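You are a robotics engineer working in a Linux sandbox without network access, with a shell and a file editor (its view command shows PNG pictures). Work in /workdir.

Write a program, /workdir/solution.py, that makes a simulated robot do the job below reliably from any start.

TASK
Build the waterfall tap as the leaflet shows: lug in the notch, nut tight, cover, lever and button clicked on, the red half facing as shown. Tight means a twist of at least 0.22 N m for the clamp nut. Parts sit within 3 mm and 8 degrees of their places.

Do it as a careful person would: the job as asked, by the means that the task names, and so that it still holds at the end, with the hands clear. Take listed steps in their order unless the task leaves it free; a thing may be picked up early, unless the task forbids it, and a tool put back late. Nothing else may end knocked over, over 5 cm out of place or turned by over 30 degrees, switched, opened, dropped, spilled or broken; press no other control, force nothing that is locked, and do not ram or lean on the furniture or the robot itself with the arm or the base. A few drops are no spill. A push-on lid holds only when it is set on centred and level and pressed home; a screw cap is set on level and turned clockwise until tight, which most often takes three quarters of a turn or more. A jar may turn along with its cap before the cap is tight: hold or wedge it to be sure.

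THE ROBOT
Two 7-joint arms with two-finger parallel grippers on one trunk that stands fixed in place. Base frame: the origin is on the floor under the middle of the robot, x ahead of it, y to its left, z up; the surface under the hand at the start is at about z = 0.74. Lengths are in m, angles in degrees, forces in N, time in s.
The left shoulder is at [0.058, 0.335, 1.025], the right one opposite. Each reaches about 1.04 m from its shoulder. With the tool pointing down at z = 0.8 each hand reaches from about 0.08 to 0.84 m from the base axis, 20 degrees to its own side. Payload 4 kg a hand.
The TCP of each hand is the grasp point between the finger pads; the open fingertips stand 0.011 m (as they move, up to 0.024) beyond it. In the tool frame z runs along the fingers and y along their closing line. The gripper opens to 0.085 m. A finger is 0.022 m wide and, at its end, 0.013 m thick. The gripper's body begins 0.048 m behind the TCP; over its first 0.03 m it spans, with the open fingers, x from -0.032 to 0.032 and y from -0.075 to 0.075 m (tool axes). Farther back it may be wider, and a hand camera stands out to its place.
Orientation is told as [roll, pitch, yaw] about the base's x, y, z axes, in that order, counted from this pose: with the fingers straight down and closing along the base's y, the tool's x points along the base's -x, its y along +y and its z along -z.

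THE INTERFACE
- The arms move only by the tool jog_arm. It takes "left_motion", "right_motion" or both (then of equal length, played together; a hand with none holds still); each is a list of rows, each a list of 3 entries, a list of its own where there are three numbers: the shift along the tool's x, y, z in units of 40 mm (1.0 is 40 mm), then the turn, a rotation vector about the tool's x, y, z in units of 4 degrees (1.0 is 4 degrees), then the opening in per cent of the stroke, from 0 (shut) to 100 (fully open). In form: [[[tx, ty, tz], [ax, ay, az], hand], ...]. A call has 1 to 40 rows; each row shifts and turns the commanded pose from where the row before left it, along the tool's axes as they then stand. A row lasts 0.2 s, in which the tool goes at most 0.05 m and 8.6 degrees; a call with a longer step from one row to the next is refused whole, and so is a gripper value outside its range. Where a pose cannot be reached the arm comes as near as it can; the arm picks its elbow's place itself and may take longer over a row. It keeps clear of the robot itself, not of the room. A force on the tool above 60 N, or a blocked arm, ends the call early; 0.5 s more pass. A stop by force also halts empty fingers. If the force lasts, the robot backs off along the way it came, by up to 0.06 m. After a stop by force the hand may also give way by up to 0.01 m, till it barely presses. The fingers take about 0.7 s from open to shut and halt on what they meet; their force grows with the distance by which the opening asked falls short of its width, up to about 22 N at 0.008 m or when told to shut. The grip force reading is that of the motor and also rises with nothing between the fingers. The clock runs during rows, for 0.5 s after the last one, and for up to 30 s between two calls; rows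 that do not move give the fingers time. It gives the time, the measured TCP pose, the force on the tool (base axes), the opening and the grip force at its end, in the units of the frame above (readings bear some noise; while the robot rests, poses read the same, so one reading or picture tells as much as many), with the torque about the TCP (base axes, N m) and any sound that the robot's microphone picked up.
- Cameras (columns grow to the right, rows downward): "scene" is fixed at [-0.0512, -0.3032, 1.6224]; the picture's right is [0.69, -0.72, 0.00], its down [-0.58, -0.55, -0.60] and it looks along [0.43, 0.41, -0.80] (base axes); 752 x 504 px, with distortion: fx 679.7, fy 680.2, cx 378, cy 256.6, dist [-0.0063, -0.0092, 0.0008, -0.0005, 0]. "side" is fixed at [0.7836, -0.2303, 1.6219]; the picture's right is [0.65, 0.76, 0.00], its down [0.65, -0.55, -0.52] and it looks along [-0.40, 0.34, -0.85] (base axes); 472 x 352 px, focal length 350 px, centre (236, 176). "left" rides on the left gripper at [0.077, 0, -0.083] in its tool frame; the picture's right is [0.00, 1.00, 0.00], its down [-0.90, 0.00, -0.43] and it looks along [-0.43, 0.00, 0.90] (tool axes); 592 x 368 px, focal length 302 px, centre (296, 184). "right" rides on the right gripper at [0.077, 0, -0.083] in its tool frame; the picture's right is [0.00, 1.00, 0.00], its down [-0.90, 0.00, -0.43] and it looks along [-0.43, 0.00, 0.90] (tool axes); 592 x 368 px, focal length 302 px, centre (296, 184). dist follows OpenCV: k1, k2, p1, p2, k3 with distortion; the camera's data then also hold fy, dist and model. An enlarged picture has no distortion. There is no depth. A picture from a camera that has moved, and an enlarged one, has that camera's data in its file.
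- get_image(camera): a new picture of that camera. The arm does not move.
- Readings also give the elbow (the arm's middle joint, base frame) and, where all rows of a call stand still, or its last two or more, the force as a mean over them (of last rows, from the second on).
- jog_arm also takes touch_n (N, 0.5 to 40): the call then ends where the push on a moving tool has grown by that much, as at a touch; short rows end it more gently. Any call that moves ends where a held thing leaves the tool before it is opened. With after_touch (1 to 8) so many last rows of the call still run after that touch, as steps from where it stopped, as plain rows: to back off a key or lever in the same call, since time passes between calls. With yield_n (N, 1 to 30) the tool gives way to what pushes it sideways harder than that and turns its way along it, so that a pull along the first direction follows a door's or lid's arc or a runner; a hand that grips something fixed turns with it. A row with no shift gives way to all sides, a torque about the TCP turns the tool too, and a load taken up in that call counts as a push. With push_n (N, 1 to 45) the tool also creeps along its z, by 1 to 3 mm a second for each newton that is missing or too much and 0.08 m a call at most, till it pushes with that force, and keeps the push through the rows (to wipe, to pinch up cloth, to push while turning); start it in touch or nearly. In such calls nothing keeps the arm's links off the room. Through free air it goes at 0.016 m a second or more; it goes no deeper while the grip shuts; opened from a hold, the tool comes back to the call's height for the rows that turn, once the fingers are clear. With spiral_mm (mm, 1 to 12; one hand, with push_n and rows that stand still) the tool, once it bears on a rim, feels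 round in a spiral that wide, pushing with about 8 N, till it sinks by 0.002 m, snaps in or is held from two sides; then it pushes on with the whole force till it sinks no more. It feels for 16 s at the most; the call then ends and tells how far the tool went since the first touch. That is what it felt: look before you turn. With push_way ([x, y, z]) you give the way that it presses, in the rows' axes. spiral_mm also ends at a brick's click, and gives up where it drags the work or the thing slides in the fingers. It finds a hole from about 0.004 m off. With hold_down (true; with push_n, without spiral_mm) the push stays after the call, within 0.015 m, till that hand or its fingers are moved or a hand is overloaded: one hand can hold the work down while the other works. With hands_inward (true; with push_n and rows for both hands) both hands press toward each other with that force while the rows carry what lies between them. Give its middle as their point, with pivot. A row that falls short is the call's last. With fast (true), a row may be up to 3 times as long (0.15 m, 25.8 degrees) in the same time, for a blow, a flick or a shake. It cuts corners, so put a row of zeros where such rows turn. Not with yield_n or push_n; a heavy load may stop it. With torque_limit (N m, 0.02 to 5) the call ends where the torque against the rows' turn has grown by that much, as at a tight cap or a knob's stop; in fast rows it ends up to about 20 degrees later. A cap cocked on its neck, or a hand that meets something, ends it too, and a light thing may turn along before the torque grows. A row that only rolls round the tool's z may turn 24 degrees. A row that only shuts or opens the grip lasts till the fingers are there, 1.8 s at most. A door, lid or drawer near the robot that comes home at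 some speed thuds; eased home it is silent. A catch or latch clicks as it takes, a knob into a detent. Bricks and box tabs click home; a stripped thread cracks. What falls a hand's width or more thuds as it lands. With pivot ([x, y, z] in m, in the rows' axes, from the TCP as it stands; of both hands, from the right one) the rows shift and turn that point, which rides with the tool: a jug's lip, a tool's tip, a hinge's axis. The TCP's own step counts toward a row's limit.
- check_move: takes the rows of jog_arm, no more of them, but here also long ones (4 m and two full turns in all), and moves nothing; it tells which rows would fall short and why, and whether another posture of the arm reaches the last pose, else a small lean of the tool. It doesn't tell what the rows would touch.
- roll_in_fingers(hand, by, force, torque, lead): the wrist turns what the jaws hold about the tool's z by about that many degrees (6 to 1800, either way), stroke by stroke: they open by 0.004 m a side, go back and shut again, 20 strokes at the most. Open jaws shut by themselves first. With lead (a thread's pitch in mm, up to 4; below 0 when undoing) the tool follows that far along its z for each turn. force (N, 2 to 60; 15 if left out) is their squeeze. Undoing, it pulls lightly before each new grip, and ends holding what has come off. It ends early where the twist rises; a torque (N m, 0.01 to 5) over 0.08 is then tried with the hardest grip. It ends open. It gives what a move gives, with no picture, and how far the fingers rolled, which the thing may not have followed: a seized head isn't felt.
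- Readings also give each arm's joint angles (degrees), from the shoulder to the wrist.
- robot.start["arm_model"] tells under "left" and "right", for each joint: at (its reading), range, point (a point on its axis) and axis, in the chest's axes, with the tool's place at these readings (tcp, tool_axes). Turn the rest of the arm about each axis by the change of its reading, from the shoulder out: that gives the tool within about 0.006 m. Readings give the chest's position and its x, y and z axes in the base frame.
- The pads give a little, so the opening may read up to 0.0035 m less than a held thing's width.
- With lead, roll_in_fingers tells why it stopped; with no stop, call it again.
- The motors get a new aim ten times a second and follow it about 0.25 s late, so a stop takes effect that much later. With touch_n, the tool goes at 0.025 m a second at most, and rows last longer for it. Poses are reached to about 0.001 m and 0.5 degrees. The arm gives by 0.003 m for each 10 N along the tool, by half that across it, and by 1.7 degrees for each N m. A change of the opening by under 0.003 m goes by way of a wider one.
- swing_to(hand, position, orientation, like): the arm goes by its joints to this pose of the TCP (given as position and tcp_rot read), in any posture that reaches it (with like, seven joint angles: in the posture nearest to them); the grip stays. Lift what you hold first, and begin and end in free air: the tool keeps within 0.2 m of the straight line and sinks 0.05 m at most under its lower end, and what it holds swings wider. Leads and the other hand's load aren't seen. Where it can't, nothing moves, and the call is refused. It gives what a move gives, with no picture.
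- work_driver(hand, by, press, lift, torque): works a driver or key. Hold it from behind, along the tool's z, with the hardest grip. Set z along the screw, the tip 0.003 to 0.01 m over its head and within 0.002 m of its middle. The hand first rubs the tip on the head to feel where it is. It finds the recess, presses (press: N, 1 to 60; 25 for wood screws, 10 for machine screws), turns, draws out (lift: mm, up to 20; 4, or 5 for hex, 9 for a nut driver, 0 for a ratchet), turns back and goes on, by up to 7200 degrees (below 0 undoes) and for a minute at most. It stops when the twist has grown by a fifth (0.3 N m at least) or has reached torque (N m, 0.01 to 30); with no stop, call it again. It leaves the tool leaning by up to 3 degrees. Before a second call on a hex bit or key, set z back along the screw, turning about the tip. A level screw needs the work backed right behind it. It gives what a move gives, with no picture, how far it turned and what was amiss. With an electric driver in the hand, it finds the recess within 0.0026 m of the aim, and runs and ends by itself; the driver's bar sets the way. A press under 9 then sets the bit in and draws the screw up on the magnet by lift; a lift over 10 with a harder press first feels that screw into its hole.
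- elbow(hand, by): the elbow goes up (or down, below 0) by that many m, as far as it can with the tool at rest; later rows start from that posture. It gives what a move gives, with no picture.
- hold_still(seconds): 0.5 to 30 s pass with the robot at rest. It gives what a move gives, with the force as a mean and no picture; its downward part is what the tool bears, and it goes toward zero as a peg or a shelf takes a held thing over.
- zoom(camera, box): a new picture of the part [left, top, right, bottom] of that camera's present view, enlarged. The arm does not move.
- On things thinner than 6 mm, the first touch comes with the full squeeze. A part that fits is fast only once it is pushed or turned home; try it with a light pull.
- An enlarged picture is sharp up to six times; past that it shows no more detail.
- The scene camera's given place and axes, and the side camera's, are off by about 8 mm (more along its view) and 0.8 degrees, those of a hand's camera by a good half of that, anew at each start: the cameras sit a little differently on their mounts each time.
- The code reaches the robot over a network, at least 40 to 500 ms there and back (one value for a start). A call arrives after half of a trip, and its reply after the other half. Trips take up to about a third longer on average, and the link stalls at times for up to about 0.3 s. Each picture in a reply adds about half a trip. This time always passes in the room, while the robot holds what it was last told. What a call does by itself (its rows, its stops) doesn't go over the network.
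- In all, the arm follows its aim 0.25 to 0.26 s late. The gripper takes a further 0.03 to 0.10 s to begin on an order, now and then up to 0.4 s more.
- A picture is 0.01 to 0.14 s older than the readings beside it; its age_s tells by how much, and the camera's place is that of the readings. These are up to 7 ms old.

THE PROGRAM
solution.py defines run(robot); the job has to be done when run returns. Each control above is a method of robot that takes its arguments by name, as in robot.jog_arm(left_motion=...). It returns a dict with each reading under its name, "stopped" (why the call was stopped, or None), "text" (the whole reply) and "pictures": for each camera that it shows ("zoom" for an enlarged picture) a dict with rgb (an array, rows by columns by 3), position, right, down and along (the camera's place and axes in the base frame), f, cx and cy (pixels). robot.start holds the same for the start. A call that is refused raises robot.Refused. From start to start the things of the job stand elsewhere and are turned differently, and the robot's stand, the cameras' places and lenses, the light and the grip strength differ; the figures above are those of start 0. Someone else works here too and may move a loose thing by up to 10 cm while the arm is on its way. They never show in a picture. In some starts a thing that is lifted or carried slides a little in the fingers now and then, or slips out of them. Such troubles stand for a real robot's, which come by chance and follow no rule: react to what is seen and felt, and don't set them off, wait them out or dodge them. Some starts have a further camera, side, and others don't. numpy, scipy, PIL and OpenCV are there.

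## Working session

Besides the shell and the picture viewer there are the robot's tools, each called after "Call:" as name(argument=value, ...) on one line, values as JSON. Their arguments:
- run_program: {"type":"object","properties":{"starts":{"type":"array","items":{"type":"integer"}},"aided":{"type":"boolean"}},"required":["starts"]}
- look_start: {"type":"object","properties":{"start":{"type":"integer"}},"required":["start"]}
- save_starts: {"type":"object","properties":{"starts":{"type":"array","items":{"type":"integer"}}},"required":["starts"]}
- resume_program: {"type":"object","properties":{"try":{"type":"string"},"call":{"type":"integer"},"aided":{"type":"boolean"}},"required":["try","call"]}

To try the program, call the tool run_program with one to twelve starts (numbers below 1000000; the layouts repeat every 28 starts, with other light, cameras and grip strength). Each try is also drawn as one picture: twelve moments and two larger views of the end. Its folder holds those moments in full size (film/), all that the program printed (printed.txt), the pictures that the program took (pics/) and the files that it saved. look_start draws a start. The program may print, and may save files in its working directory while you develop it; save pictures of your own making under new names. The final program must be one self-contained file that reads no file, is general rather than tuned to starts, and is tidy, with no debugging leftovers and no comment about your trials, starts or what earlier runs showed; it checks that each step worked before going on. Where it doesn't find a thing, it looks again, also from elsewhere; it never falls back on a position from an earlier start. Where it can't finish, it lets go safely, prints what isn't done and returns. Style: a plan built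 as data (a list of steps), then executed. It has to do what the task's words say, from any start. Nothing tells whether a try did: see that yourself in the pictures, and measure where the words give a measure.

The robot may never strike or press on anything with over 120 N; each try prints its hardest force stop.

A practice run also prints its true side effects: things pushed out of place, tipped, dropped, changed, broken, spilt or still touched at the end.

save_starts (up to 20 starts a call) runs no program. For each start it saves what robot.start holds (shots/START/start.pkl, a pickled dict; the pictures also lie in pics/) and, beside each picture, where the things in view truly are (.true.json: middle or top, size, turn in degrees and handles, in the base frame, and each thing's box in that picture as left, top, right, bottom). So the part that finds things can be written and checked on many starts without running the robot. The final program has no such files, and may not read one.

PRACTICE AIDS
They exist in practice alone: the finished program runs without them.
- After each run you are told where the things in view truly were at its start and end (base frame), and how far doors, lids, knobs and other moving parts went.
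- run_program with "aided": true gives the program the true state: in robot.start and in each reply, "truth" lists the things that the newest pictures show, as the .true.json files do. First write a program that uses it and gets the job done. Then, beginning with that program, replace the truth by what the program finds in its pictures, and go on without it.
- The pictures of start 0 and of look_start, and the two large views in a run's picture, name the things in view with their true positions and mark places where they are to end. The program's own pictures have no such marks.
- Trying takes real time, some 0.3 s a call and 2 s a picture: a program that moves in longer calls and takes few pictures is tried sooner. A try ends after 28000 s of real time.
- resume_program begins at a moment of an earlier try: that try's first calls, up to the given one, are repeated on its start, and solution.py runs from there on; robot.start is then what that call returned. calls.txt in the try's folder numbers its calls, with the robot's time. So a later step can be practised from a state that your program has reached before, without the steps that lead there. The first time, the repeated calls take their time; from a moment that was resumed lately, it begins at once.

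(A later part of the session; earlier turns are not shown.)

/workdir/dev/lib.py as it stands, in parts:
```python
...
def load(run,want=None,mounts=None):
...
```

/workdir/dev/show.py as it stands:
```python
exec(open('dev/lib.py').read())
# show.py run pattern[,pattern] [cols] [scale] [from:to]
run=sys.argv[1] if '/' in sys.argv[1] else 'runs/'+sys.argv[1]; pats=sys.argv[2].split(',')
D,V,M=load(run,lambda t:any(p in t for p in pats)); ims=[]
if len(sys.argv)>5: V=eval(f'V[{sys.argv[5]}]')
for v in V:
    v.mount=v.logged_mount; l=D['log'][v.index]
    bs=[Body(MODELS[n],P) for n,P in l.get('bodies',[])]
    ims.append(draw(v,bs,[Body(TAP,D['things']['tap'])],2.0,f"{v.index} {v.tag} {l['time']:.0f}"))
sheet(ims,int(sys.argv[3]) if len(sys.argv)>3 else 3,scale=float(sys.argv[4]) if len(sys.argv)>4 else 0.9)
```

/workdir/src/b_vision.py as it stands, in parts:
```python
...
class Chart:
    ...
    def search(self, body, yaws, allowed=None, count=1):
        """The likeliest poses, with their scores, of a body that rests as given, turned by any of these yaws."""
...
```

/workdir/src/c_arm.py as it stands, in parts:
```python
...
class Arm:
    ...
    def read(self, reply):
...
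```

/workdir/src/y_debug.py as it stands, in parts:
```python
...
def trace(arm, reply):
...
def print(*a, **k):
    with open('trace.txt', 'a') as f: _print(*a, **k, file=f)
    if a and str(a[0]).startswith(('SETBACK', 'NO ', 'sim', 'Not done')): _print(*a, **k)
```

View /workdir/v/r2.png

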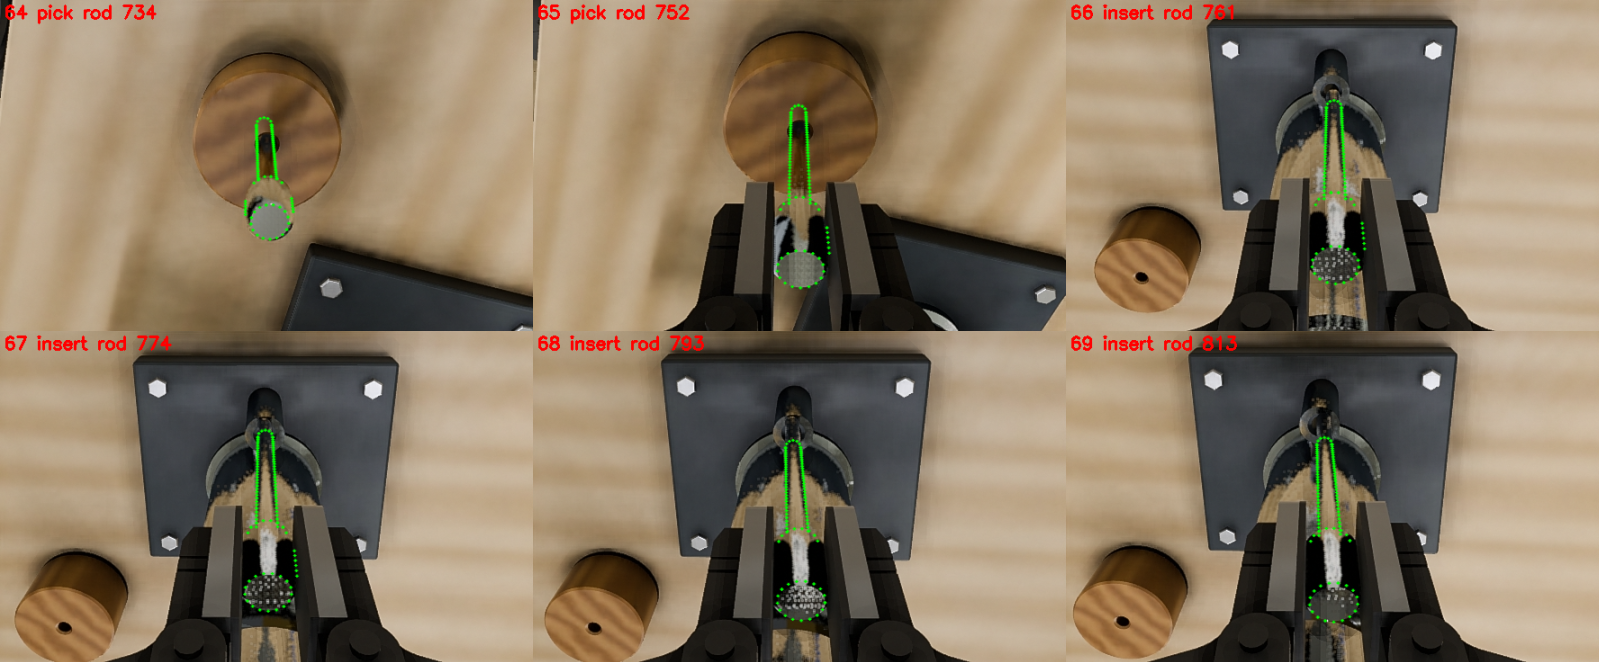

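View /workdir/v/r11.png

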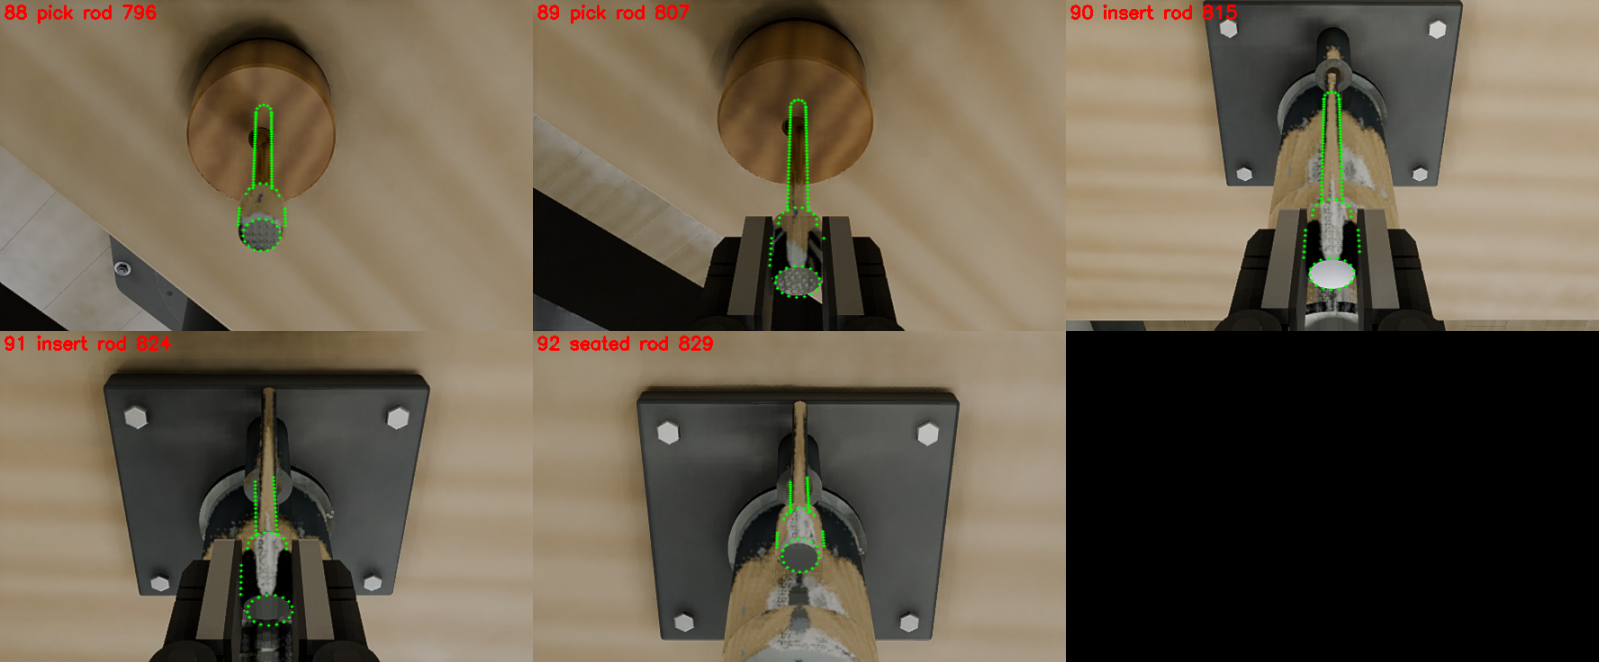

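View /workdir/v/r4.png

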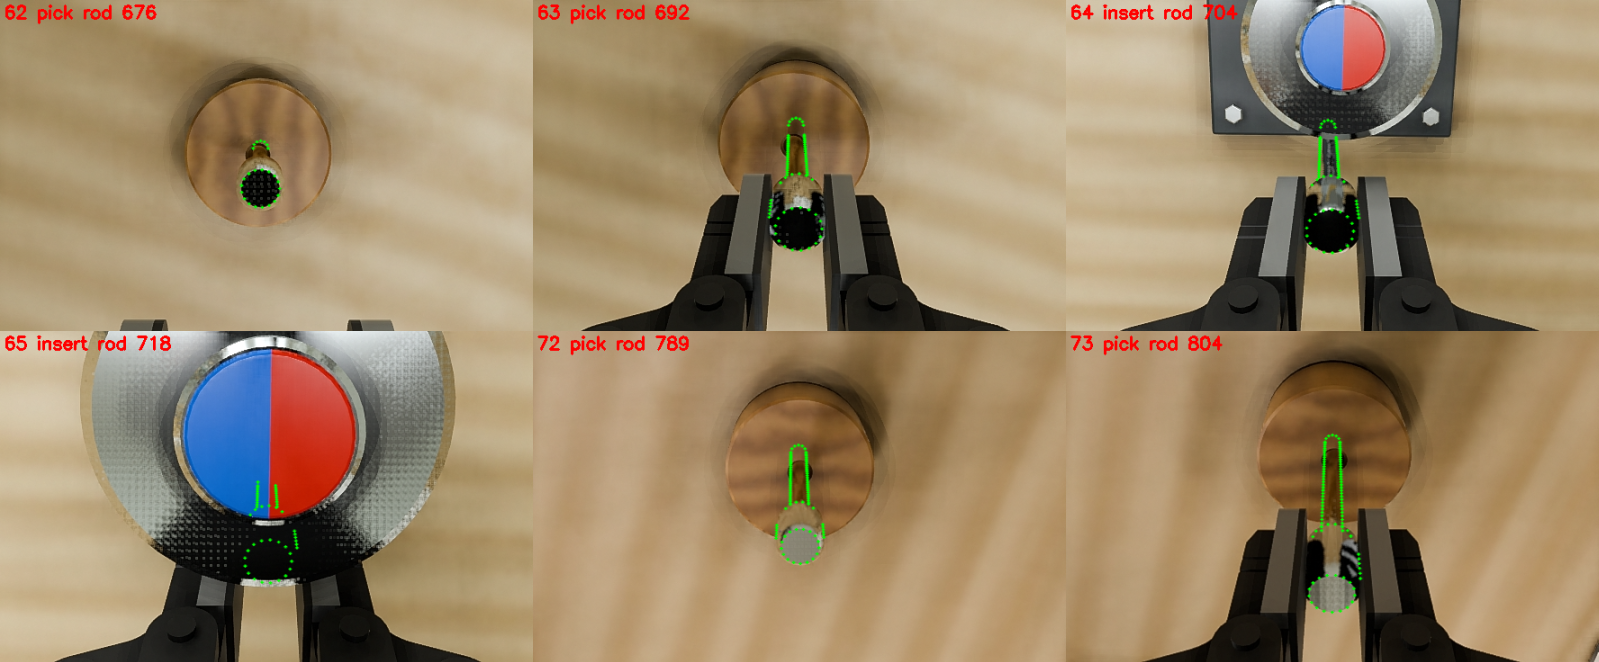

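```bash
cd /workdir; cat > dev/slides.py <<'E'
import re,sys,glob,numpy as np
for r in sorted(glob.glob(f'runs/{sys.argv[1]}_start*'),key=lambda r:int(r.split('start')[1])):
    try: L=open(r+'/trace.txt').read().split('\n')
    except: continue
    out=[];seq=[];name=None
    def flush():
        if len(seq)>1:
            d=seq[1]-seq[0]; out.append(f"{name[:3]}({d[0]:.1f},{d[1]:.1f},{d[2]:.1f})")
    for l in L:
        if '] plan ' in l: flush(); seq=[]; name=l.split()[2]
        m=re.search(r'load \w+ .*true \[(.*?)\]',l)
        if m: seq.append(np.array(m[1].split(),float))
    flush(); print(r[9:],' '.join(out))
E
python3 dev/slides.py 023; grep -h -B4 -A2 "left the tool" runs/023_start*/trace.txt | cut -c1-220
```

```text
start0 com(0.3,-0.4,-0.6)
start2 com(0.5,-0.3,-0.5) car(-0.2,-0.5,-0.3) nut(-0.1,-0.8,-0.2) cov(0.0,0.1,-0.3) lev(0.5,0.0,0.7) but(0.3,-0.3,-0.3) rod(-2.0,-0.3,-0.2)
start4 com(-0.2,0.1,0.0) car(0.8,-0.2,0.1) nut(-0.1,0.4,0.2) cov(-0.5,0.7,-0.6) lev(0.4,0.1,0.4) but(0.6,-0.2,0.1) rod(0.8,-1.5,0.3) rod(-2.0,0.0,0.6)
start5 com(0.4,0.3,0.0) car(-0.1,-0.1,-0.4)
start6 com(-0.1,-0.6,0.1) car(0.0,0.0,0.5) nut(-0.2,0.3,0.4) cov(-0.1,0.3,-0.3) lev(0.3,0.1,-0.3) but(-0.1,0.0,-0.3) rod(-4.1,0.3,-0.6)
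start7 com(0.5,0.0,-0.3) car(-0.8,-0.3,0.0) nut(-0.1,-0.1,-0.2) cov(0.0,-1.1,0.4) lev(0.6,0.1,0.0) but(0.5,-0.1,2.5) rod(0.5,-0.1,0.2)
start8 com(-0.4,0.6,-0.4)
start9 com(-0.7,-0.5,0.3) car(0.2,0.6,-0.5) nut(-0.5,0.1,0.1) cov(-0.7,0.2,-0.4) lev(0.6,0.1,0.4) but(-0.3,0.1,-0.6) rod(0.4,-1.8,0.7)
start10 com(-0.1,0.6,6.5)
start11 com(-0.6,0.2,2.2) com(-0.6,0.0,0.4) car(0.2,0.5,1.3) nut(0.3,0.3,0.1) cov(0.3,0.6,0.4) lev(0.2,-0.7,-0.1) but(-0.2,0.6,1.5) rod(-2.2,-1.2,0.4)
start12 com(0.7,-0.5,0.2) car(-0.2,-0.2,-0.2) nut(-0.4,0.0,0.1) cov(0.5,0.1,0.5) lev(-0.3,-0.8,0.4) but(0.4,0.1,-0.3) rod(-0.4,-1.0,0.5)
start13 
[316]   seated comb like 0.68 0.70 fit [-0.11  0.05  2.27] vs truth err [-0.   0.8 -0.1] yaw -0 tilt 0
[316] plan cartridge left cost 2.18 pitch 0.00 twists -29 50 len 430 534
[338] pick cartridge cartridge like 0.72 [467.91 245.49   0.  ] err [ 0.  -0.3  0. ] yaw 0 tilt 0
[355]   load cartridge like 0.74 gap 21.10 shift [-0.  -0.4  0. ] turn [ 0.  -0.   0.4] true [-0.6  0.2 67.2] err [ 0.3 -0.  -0. ] yaw -0 tilt 0
    [359] pick cartridge l [467.6 246.8 152.7] F[-0.4  0.5  0.2] gap 0.0 | row 10 (left hand): the held thing left the tool | 
SETBACK set the cartridge in, lug in the notch: stopped in row 10 (left hand): the held thing left the tool; the commanded pose is now the measured one
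[393] find cartridge cartridge like 0.16 [456.4 241.9   0. ] err [18.2  1.   9. ] yaw 179 tilt 90
[404] find cartridge cartridge like 0.08 [276.28 199.2    0.  ] err [-162.   -41.7    9. ] yaw -40 tilt 90
--
[191] find comb comb like 0.62 [516.82 233.79   0.  ] err [-0.2  0.8  0. ] yaw -179 tilt 0
[191] plan comb left cost 2.31 pitch 0.00 twists 68 -39 len 476 437
[198] pick comb comb like 0.64 [517.   233.63   0.  ] err [-0.   0.6  0. ] yaw 180 tilt 0
[208]   load comb like 0.74 gap 12.00 shift [-0.4  0.7  0. ] turn [ 0.  -0.   0.2] true [-0.5  0.3 40.7] err [ 0.1 -0.1  0. ] yaw -179 tilt 0
    [214] insert comb l [448.5 149.8 177.2] F[ 0.5  0.  -0.7] gap 0.2 | row 12 (left hand): the held thing left the tool | heard: thud
SETBACK set the comb into the spout: stopped in row 12 (left hand): the held thing left the tool; the commanded pose is now the measured one
[238] find comb comb like 0.10 [272.92 116.26   0.  ] err [-205.1  -73.7    0. ] yaw 89 tilt 0
[246] find comb comb like 0.64 [478.07 190.7    0.  ] err [0.1 0.7 0. ] yaw -178 tilt 0
```

```bash
cd /workdir; for s in 6 9 12; do echo == $s; grep -E "cartridge|lever" runs/023_start$s/trace.txt | grep -v "find" | cut -c1-190; done; grep -c "since the first touch" runs/023_start*/trace.txt;  grep -h "since the first touch" runs/023_start*/trace.txt | grep -v rod | cut -c1-200
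```

```text
== 6
[272] plan cartridge left cost 2.91 pitch 0.00 twists 94 -76 len 482 611
[284] pick cartridge cartridge like 0.69 [531.89 310.63   0.  ] err [0.3 0.1 0. ] yaw -2 tilt 0
[296]   load cartridge like 0.65 gap 21.00 shift [0.3 1.2 0. ] turn [ 0.  -0.  -0.8] true [-1.   0.3 68.1] err [ 0.5  0.1 -0. ] yaw -1 tilt 0
[307]   load cartridge like 0.73 gap 21.00 shift [-0.  -0.3  0.5] turn [-0.   0.   0.6] true [-1.   0.3 68.6] err [-0.3 -0.  -0. ] yaw -2 tilt 0
    [324] insert cartridge l [555.2  18.9 144. ] F[-1.  -0.1 -0.1] gap 21.0 | row 25 (left hand): touch | 
[324]   load cartridge like 0.61 gap 21.00 shift [ 0.   0.3 -0.6] turn [ 0.  -0.  -1.9] true [-1.2  0.4 68. ] err [-0.6 -0.2 -0. ] yaw 1 tilt 0
[324]   insert cartridge off [-0.5   0.12 -0.11] F [-1.  -0.1 -0.1] click False
[329]   seated cartridge like 0.77 0.76 fit [ 0.11 -0.4   0.96] vs truth err [-0.1 -0.3  0.1] yaw -1 tilt 0
[589] plan lever right cost 2.38 pitch 0.00 twists -49 -47 len 505 639
[595] pick lever lever like 0.65 [ 541.36 -201.13    0.  ] err [1.  0.1 0. ] yaw 0 tilt 0
[612]   load lever like 0.74 gap 44.30 shift [ 0.2 -0.6  0. ] turn [-0.   0.   3.1] true [-2.  -0.2 27. ] err [ 1.4 -0.4  0. ] yaw -3 tilt 0
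[619]   load lever like 0.70 gap 44.30 shift [-0.   0.2  0.1] turn [-0.   0.   3.6] true [-1.7 -0.1 26.7] err [ 1.1  0.1 -0.4] yaw -7 tilt 0
    [632] insert lever r [556.6  19.8 172.8] F[-0.4 -0.5 -1.2] gap 44.3 | row 6 (right hand): touch | 
[632]   load lever like 0.72 gap 44.30 shift [ 0. -0. -0.] turn [-0.  0.  3.] true [-1.8 -0.  26.8] err [ 1.3  0.3 -0.2] yaw -10 tilt 0
[632]   insert lever off [ 0.64  0.28 12.7 ] F [-0.4 -0.5 -1.2] click False
    [636] insert lever r [557.   19.7 160.2] F[0.3 0.  0. ] gap 44.3 | row 3 (right hand): it sank and bears again, or is held from two sides | the right tool went since the first touch: [0.
    [638] insert lever r [557.   19.7 160.2] F[-0.5  0.2 -0.4] gap 44.3 | row 4 (right hand): touch | 
[638]   load lever like 0.72 gap 44.30 shift [ 0.   0.3 -0.5] turn [ 0.  -0.  -0.2] true [-1.3  0.3 27.2] err [0.7 0.3 0.7] yaw -9 tilt 0
[638]   insert lever off [ 1.13 -0.16  0.58] F [-0.5  0.2 -0.4] click True
    [641] insert lever r [557.   19.7 160.2] F[-0.3 -0.6  0.6] gap 44.3 | row 9 (right hand): touch | 
[641]   insert lever off [ 1.13 -0.16  0.58] F [-0.3 -0.6  0.6] click True
[645]   seated lever like 0.46 0.45 fit [ 0.19 -0.03 -1.07] vs truth err [-0.4  0.4  0.1] yaw -6 tilt 0
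== 9
[233] plan cartridge left cost 2.49 pitch 0.00 twists -32 55 len 499 632
[237] pick cartridge cartridge like 0.66 [403.11 -16.03   0.  ] err [ 0.1 -0.5  0. ] yaw 2 tilt 0
[252]   load cartridge like 0.62 gap 20.80 shift [-0.   0.2  0. ] turn [0.  0.  0.3] true [-0.3  0.1 68.6] err [-0.1 -0.5 -0. ] yaw 1 tilt 0
[259]   load cartridge like 0.59 gap 20.80 shift [ 0.   0.1 -0.5] turn [0. 0. 1.] true [-0.1  0.7 68.1] err [0.3 0.5 0. ] yaw -0 tilt 0
    [274] insert cartridge l [504.5 -80.2 144.6] F[ 1.  -0.6  0. ] gap 20.8 | row 24 (left hand): touch | 
[274]   load cartridge like 0.47 gap 20.80 shift [ 0.   0.  -0.1] turn [0.  0.  0.6] true [-0.1  0.  68.6] err [ 0.3 -0.2  0.6] yaw -0 tilt 0
[274]   insert cartridge off [-0.13 -0.14  0.45] F [ 1.  -0.6  0. ] click False
[278]   seated cartridge like 0.62 0.62 fit [-0.2   0.15  1.02] vs truth err [ 0.5 -0.   0.1] yaw -0 tilt 0
[509] plan lever right cost 2.67 pitch 0.00 twists -77 -17 len 655 548
[516] pick lever lever like 0.60 [615.14   4.12   0.  ] err [0.2 0.6 0. ] yaw -0 tilt 0
[531]   load lever like 0.66 gap 44.10 shift [-0. -0.  0.] turn [0.  0.  0.6] true [-0.6 -0.2 27.2] err [ 0.2 -0.4  0. ] yaw -1 tilt 0
[538]   load lever like 0.66 gap 44.10 shift [ 0.  -0.5  0.2] turn [0.  0.  3.2] true [ 0.  -0.1 27.6] err [-0.5  0.2  0.2] yaw -4 tilt 0
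    [549] insert lever r [505.1 -79.8 161.3] F[-1.9  2.2  1. ] gap 44.1 | row 11 (right hand): touch | 
[549]   load lever like 0.70 gap 44.10 shift [-0.   0.1 -0.1] turn [-0. -0. -0.] true [-0.3  0.7 27.3] err [-0.5  0.9  0. ] yaw -4 tilt 0
[549]   insert lever off [-0.5   0.47  0.91] F [-1.9  2.2  1. ] click False
    [552] insert lever r [505.1 -80.1 160.1] F[-1.8  1.5  1.2] gap 44.1 | row 8 (right hand): touch | heard: snap
[552]   insert lever off [-0.46  0.09 -0.29] F [-1.8  1.5  1.2] click True
[556]   seated lever like 0.47 0.52 fit [-0.52  0.12  0.1 ] vs truth err [0.  0.5 0.1] yaw -4 tilt 0
== 12
[270] plan cartridge left cost 2.20 pitch 0.00 twists -57 47 len 412 565
[280] pick cartridge cartridge like 0.74 [361.92  68.37   0.  ] err [-0.9 -0.1  0. ] yaw -3 tilt 0
[294]   load cartridge like 0.78 gap 20.80 shift [-0.1  0.5 -0. ] turn [ 0.  -0.  -1.1] true [-0.7  0.1 68.8] err [-0.4  0.2 -0. ] yaw -2 tilt 0
[302]   load cartridge like 0.67 gap 20.80 shift [ 0.  -0.4 -0.1] turn [-0.   0.   0.3] true [-0.9 -0.1 68.6] err [ 0.1 -0.2 -0.1] yaw -2 tilt 0
    [313] insert cartridge l [405.  -79.8 144.7] F[ 0.   0.3 -0.2] gap 20.8 | row 25 (left hand): touch | 
[313]   load cartridge like 0.55 gap 20.80 shift [ 0.  -0.1 -0.4] turn [-0.   0.   0.3] true [-0.8  0.2 68.7] err [0.2 0.2 0.3] yaw -2 tilt 0
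[313]   insert cartridge off [ 0.17  0.27 -0.64] F [ 0.   0.3 -0.2] click False
[318]   seated cartridge like 0.67 0.67 fit [0.11 0.07 0.44] vs truth err [-0.  -0.1  1. ] yaw -1 tilt 0
[549] plan lever left cost 2.75 pitch 0.00 twists -62 87 len 614 570
[564] pick lever lever like 0.65 [ 271.93 -239.03    0.  ] err [0.4 0.5 0. ] yaw -0 tilt 0
[579]   load lever like 0.65 gap 44.00 shift [-0.1 -0.3  0. ] turn [ 0.  -0.   3.4] true [ 0.3  0.2 27.1] err [0.7 0.4 0. ] yaw -4 tilt 0
[588]   load lever like 0.72 gap 44.00 shift [-0.  -0.1 -0.7] turn [ 0.  -0.   2.2] true [-0.  -0.6 27.5] err [-0.1 -0.7  1.1] yaw -7 tilt 0
    [599] insert lever l [405.2 -79.9 172.7] F[ 0.   0.2 -0.8] gap 44.0 | row 5 (left hand): touch | 
[599]   load lever like 0.73 gap 44.00 shift [0.  0.1 0.2] turn [-0.  -0.  -0.9] true [-0.1 -0.3 27.7] err [-0.1 -0.5  1.1] yaw -5 tilt 0
[599]   insert lever off [ 0.31 -0.1  12.09] F [ 0.   0.2 -0.8] click False
    [602] insert lever l [405.1 -79.8 160.2] F[-0.7  0.   0.1] gap 44.0 | row 3 (left hand): it sank and bears again, or is held from two sides | the left tool went since the first touch: [-
    [603] insert lever l [405.1 -79.8 160.2] F[-0.9  0.   0.5] gap 44.0 | row 3 (left hand): touch | 
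[603]   load lever like 0.77 gap 44.00 shift [-0.  -0.1 -0.2] turn [-0.   0.  -0.3] true [-0.1 -0.2 27.2] err [-0.2 -0.3  0.8] yaw -5 tilt 0
[603]   insert lever off [ 0.16  0.08 -0.18] F [-0.9  0.   0.5] click True
    [606] insert lever l [405.1 -79.8 160.2] F[-0.2  0.1  0.2] gap 44.0 | row 8 (left hand): touch | 
[606]   insert lever off [ 0.16  0.08 -0.18] F [-0.2  0.1  0.2] click True
[610]   seated lever like 0.48 0.49 fit [-0.38 -0.08 -1.08] vs truth err [-0.4 -0.4  1. ] yaw -6 tilt 0
runs/023_start0/trace.txt:0
runs/023_start10/trace.txt:2
runs/023_start11/trace.txt:1
runs/023_start12/trace.txt:3
runs/023_start13/trace.txt:0
runs/023_start2/trace.txt:4
runs/023_start4/trace.txt:2
runs/023_start5/trace.txt:0
runs/023_start6/trace.txt:4
runs/023_start7/trace.txt:3
runs/023_start8/trace.txt:2
runs/023_start9/trace.txt:1
    [265] insert comb r [329.8  19.  108.9] F[-1.2  0.1  0.3] gap 11.9 | row 3 (right hand): it sank and bears again, or is held from two sides | the right tool went since the first touch: [-0.0004, -
    [298] insert comb r [329.2  18.9 107.9] F[0.4 1.6 0.9] gap 11.9 | row 3 (right hand): it sank and bears again, or is held from two sides | the right tool went since the first touch: [-0.0005, -0.0
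    [678] insert cover r [455.1  69.8 129.5] F[ 0.3 -0.2  0.5] gap 49.9 | row 3 (right hand): it sank and bears again, or is held from two sides | the right tool went since the first touch: [0.0006, 0
    [265] insert comb r [329.3 -81.9 103.1] F[-0.8  1.6  0.2] gap 12.2 | row 3 (right hand): it sank and bears again, or is held from two sides | the right tool went since the first touch: [-0.0008, -
    [602] insert lever l [405.1 -79.8 160.2] F[-0.7  0.   0.1] gap 44.0 | row 3 (left hand): it sank and bears again, or is held from two sides | the left tool went since the first touch: [-0.0001, 0.
    [295] insert comb l [429.6  17.6 105. ] F[0.  0.  0.7] gap 12.0 | row 3 (left hand): it sank and bears again, or is held from two sides | the left tool went since the first touch: [-0.0003, 0.0021
    [657] insert lever l [504.   19.4 159.9] F[-0.3  0.5  0.1] gap 44.1 | row 3 (left hand): it sank and bears again, or is held from two sides | the left tool went since the first touch: [0.0, 0.0, -
    [718] insert button r [504.5  18.9 183.1] F[0.4 0.5 0.7] gap 18.6 | row 3 (right hand): it sank and bears again, or is held from two sides | the right tool went since the first touch: [-0.0009, -0
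    [602] insert lever r [404.8 -30.1 160.4] F[-1.2  0.2  0.5] gap 44.1 | row 3 (right hand): it sank and bears again, or is held from two sides | the right tool went since the first touch: [-0.0004, 
    [266] insert comb r [479.9  15.7 103.9] F[-0.8  1.1  0.9] gap 11.9 | row 3 (right hand): it sank and bears again, or is held from two sides | the right tool went since the first touch: [0.0, 0.000
    [580] insert cover r [556.2  20.4 129.1] F[1.1 1.2 1.8] gap 50.9 | row 3 (right hand): it sank and bears again, or is held from two sides | the right tool went since the first touch: [0.0007, 0.00
    [636] insert lever r [557.   19.7 160.2] F[0.3 0.  0. ] gap 44.3 | row 3 (right hand): it sank and bears again, or is held from two sides | the right tool went since the first touch: [0.0002, 0.0,
    [279] insert comb l [378.4  19.5 103.1] F[-0.2  0.   1.1] gap 11.9 | row 3 (left hand): it sank and bears again, or is held from two sides | the left tool went since the first touch: [-0.0015, -0.
    [674] insert button r [449.8  20.5 186.5] F[1.  0.9 0.5] gap 18.3 | row 3 (right hand): it sank and bears again, or is held from two sides | the right tool went since the first touch: [-0.0019, -0
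    [277] insert comb r [ 330.6 -131.3  102.8] F[-0.9  1.1  1.9] gap 11.9 | row 3 (right hand): it sank and bears again, or is held from two sides | the right tool went since the first touch: [0.0006,
    [309] insert comb r [ 328.7 -131.3  102.6] F[-0.4 -0.3  1.6] gap 11.9 | row 3 (right hand): it sank and bears again, or is held from two sides | the right tool went since the first touch: [0.0004,
    [595] insert button r [504.5 -79.8 182. ] F[-0.4  1.2 -0.6] gap 18.9 | row 3 (right hand): it sank and bears again, or is held from two sides | the right tool went since the first touch: [0.0005, 
```

```bash
cd /workdir; for n in comb cover lever button nut; do for f in runs/023_start*/trace.txt; do a=$(grep -m1 -B1 "  insert $n off" $f | sed -e 's/.*err \(\[[^]]*\]\) yaw \([-0-9]*\).*/err \1 yaw \2/' -e 's/.*off \(\[[^]]*\]\).*/off \1/' | tr '\n' ' '); [ -n "$a" ] && echo "$n ${f:14:2} $a $(grep -m1 "plan $n" $f | sed 's/.*\(pitch [0-9]*\).*/\1/')"; done; done; export OMP_NUM_THREADS=1; python3 dev/show.py 023_start6 "pick lever,insert lever,seated lever" 3 0.9 0:6
```

```text
comb 0/ err [-0.2  0.3  0.1] yaw 0 off [-0.17 -0.51  0.19]  pitch 0
comb 10 err [-0.4 -0.3  7.4] yaw -1 off [ 0.03  0.19 12.32]  pitch 0
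comb 11 err [-0.3  0.1 -0.1] yaw -179 off [-0.61  0.21 -0.37]  pitch 0
comb 12 err [-0.1 -1.3 -0.3] yaw -0 off [ 0.45  0.49 12.7 ]  pitch 0
comb 2/ err [-0.6  2.  -0.6] yaw -180 off [ 0.14  0.28 12.86]  pitch 12
comb 4/ err [ 0.2 -1.2  0. ] yaw -0 off [-0.19 -0.3   0.32]  pitch 0
comb 5/ err [-0.1 -0.1  1. ] yaw -1 off [-0.43 -0.28  1.19]  pitch 0
comb 6/ err [0.4 1.7 0.9] yaw -180 off [-0.08 -0.12 14.82]  pitch 12
comb 7/ err [-0.1  0.4 -0.6] yaw 0 off [-0.12  0.69 10.8 ]  pitch 0
comb 8/ err [-0.2  0.   8.6] yaw 0 off [-0.33  0.58  8.88]  pitch 0
comb 9/ err [-0.3  0.8 -0.8] yaw 179 off [-0.21 -0.28 -0.89]  pitch 0
cover 11 err [0.9 0.3 0.7] yaw -46 off [-1.43 -0.73 16.5 ]  pitch 0
cover 12 err [-1.2  0.1  2. ] yaw -175 off [-0.66  0.17  1.02]  pitch 0
cover 2/ err [-0.8  0.   2.7] yaw -97 off [-0.01  0.33  2.14]  pitch 0
cover 4/ err [-1.1  0.4  2. ] yaw -151 off [-1.48  1.21  2.28]  pitch 0
cover 6/ err [1.8 0.9 1.7] yaw 95 off [ 0.4   0.19 16.66]  pitch 0
cover 7/ err [ 0.1 -1.4  2.7] yaw 29 off [ 0.04 -1.05  3.11]  pitch 0
cover 9/ err [-0.8  0.5  2.7] yaw -56 off [-0.8   0.51  2.58]  pitch 0
lever 11 err [ 0.  -0.3 -0.2] yaw -1 off [-0.33  0.12  0.54]  pitch 0
lever 12 err [-0.1 -0.5  1.1] yaw -5 off [ 0.31 -0.1  12.09]  pitch 0
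lever 2/ err [-0.9  0.3  1.2] yaw -4 off [-0.2  -0.02 12.66]  pitch 0
lever 4/ err [ 0.  -0.1  0.2] yaw 1 off [-0.33  0.28 12.48]  pitch 0
lever 6/ err [ 1.3  0.3 -0.2] yaw -10 off [ 0.64  0.28 12.7 ]  pitch 0
lever 7/ err [-0.1  0.1  0.3] yaw 2 off [-0.15  0.42  1.7 ]  pitch 0
lever 9/ err [-0.5  0.9  0. ] yaw -4 off [-0.5   0.47  0.91]  pitch 0
button 11 err [ 0.  -0.7 -0.5] yaw 1 off [-0.34 -0.65  3.29]  pitch 0
button 12 err [-0.   0.6  1.8] yaw -0 off [0.5  0.63 0.77]  pitch 0
button 2/ err [-1.4 -0.3  0.8] yaw -0 off [0.33 0.03 5.24]  pitch 0
button 4/ err [-0.3 -0.3  0.3] yaw -0 off [-0.67  0.46  0.56]  pitch 0
button 6/ err [0.2 0.3 1. ] yaw 1 off [0.8  0.53 0.92]  pitch 0
button 7/ err [-0.4 -0.1 -0.3] yaw -0 off [0.56 0.19 6.12]  pitch 12
button 9/ err [0.1 0.7 1.3] yaw -0 off [ 0.17 -0.25  5.14]  pitch 0
nut 11 err [ 0.3 -0.2 -1. ] yaw 106 off [-0.04 -0.2  -1.22]  pitch 0
nut 12 err [-0.4  0.1  0.3] yaw 50 off [ 0.09  0.19 -0.69]  pitch 0
nut 2/ err [-0.   0.5 -0.3] yaw 171 off [ 0.7   0.84 -0.89]  pitch 0
nut 4/ err [ 0.5 -0.7 -0.6] yaw -112 off [ 0.11  0.11 -0.29]  pitch 0
nut 6/ err [-0.3 -0.3 -1. ] yaw -89 off [-0.76 -0.08 -1.08]  pitch 0
nut 7/ err [ 0.4 -0.1 -0.2] yaw -13 off [0.37 0.17 0.24]  pitch 0
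nut 9/ err [ 0.2  0.  -0.1] yaw -128 off [ 0.24  0.02 -0.21]  pitch 0
```

View /workdir/v/a.png

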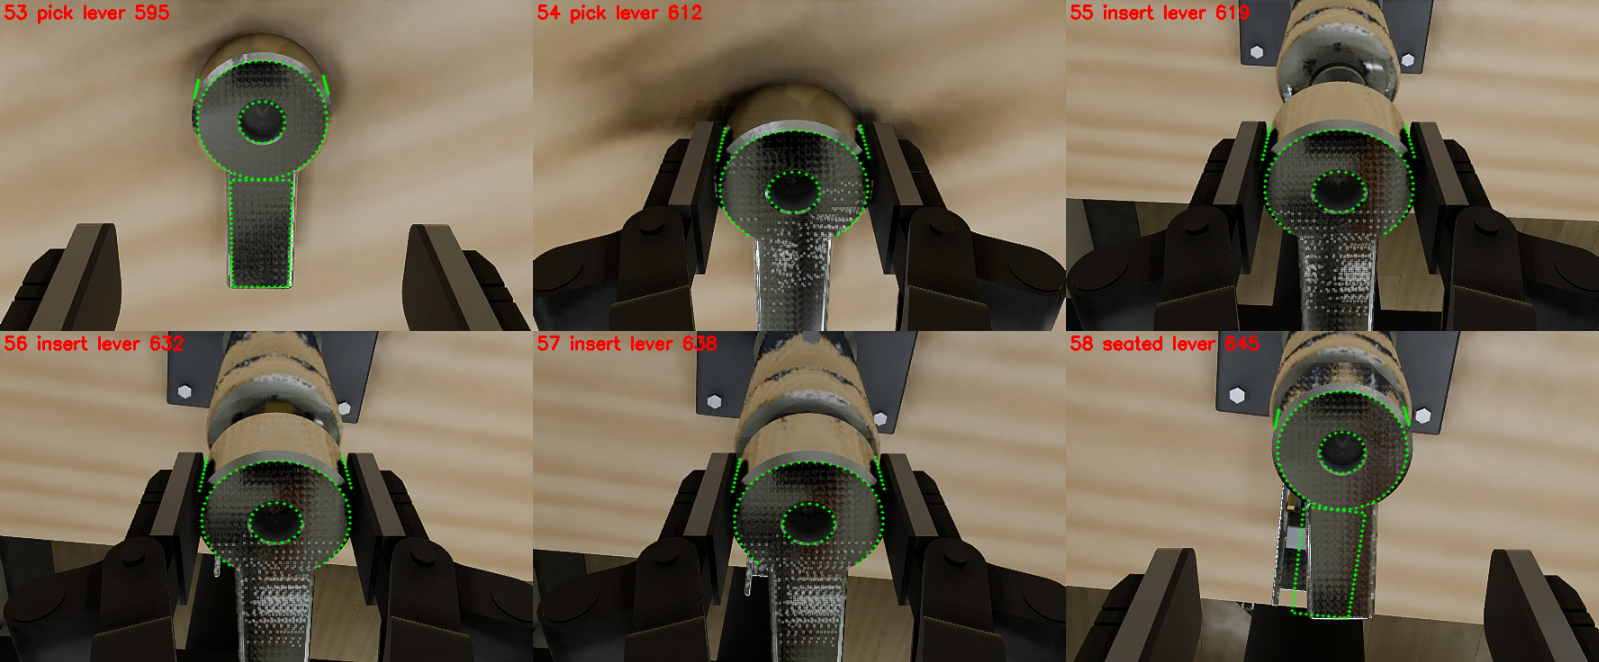

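```bash
cd /workdir; export OMP_NUM_THREADS=1; python3 dev/show.py 023_start10 "pick comb,insert comb" 3 0.8 1:4; cp v/a.png v/b.png; python3 dev/show.py 023_start8 "pick comb,insert comb" 3 0.8 1:4; python3 -c "
import cv2,numpy as np
cv2.imwrite('v/a.png',np.vstack([cv2.imread('v/b.png'),cv2.imread('v/a.png')]))"
```

```text
(no output)
```

View /workdir/v/a.png

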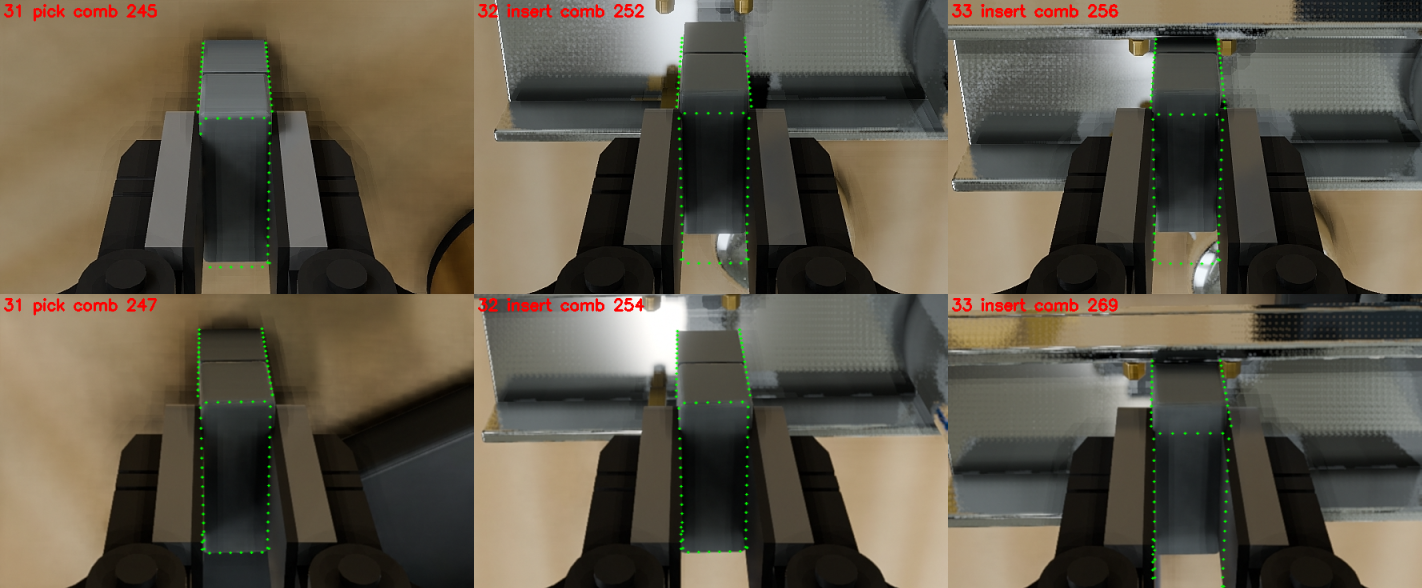

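```bash
cd /workdir; cat > dev/elb.py <<'E'
import pickle,sys,numpy as np,glob
for r in sorted(glob.glob(f'runs/{sys.argv[1]}_start*'),key=lambda r:int(r.split('start')[1])):
    try: D=pickle.load(open(r+'/log.pkl','rb'))
    except: continue
    ty=D['things']['tap'][1,3]; E=[e for e in D['elbow'] if e[1]=='left']; i=int(np.argmax([e[2][1] for e in E]))
    print(r[9:],'tap',D['things']['tap'][:2,3].round(),'max elbow y - ty',round(E[i][2][1]*1000-ty), 'min elbow z',min(e[2][2] for e in D['elbow']))
    if E[i][2][1]>0.45:
        for e in E[i-2:i+3]: print('   ',round(e[0]),np.round(e[2],2),np.round(e[3]),e[4],e[5])
E
python3 dev/elb.py 023; grep -h "NO CLICK" runs/023*/trace.txt | sort | uniq -c; grep -h heard runs/023*/trace.txt | awk '{print $2,$3,$NF}' | sort | uniq -c; grep -c swing runs/023_start11/calls.txt; grep -B1 -A1 swing runs/023_start11/calls.txt | cut -c1-100 | head -12
```

```text
start0 tap [455.  20.] max elbow y - ty 386 min elbow z 1.1925
start2 tap [504.  20.] max elbow y - ty 382 min elbow z 1.2249
start4 tap [405. -31.] max elbow y - ty 458 min elbow z 1.2486
start5 tap [405.  20.] max elbow y - ty 402 min elbow z 1.1617
start6 tap [555.  20.] max elbow y - ty 374 min elbow z 1.2264
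start7 tap [455.  20.] max elbow y - ty 528 min elbow z 1.2721
start8 tap [ 405. -131.] max elbow y - ty 507 min elbow z 1.2796
start9 tap [505. -80.] max elbow y - ty 469 min elbow z 1.2184
start10 tap [405.  20.] max elbow y - ty 394 min elbow z 1.2682
start11 tap [455.  70.] max elbow y - ty 471 min elbow z 1.2876
start12 tap [404. -80.] max elbow y - ty 525 min elbow z 1.2555
start13 tap [455. -80.] max elbow y - ty 473 min elbow z 1.2854
      7 insert button snap
      1 insert comb thud
      7 insert cover snap
      7 insert lever snap
      1 insert rod thud
      1 recover r thud
8
2 7.6 s jog_arm
3 10.7 s swing_to
4 11.9 s jog_arm
--
26 52.9 s jog_arm
27 55.2 s swing_to
28 56.4 s jog_arm
--
42 84.8 s jog_arm
43 87.7 s swing_to
44 88.9 s jog_arm
--
```

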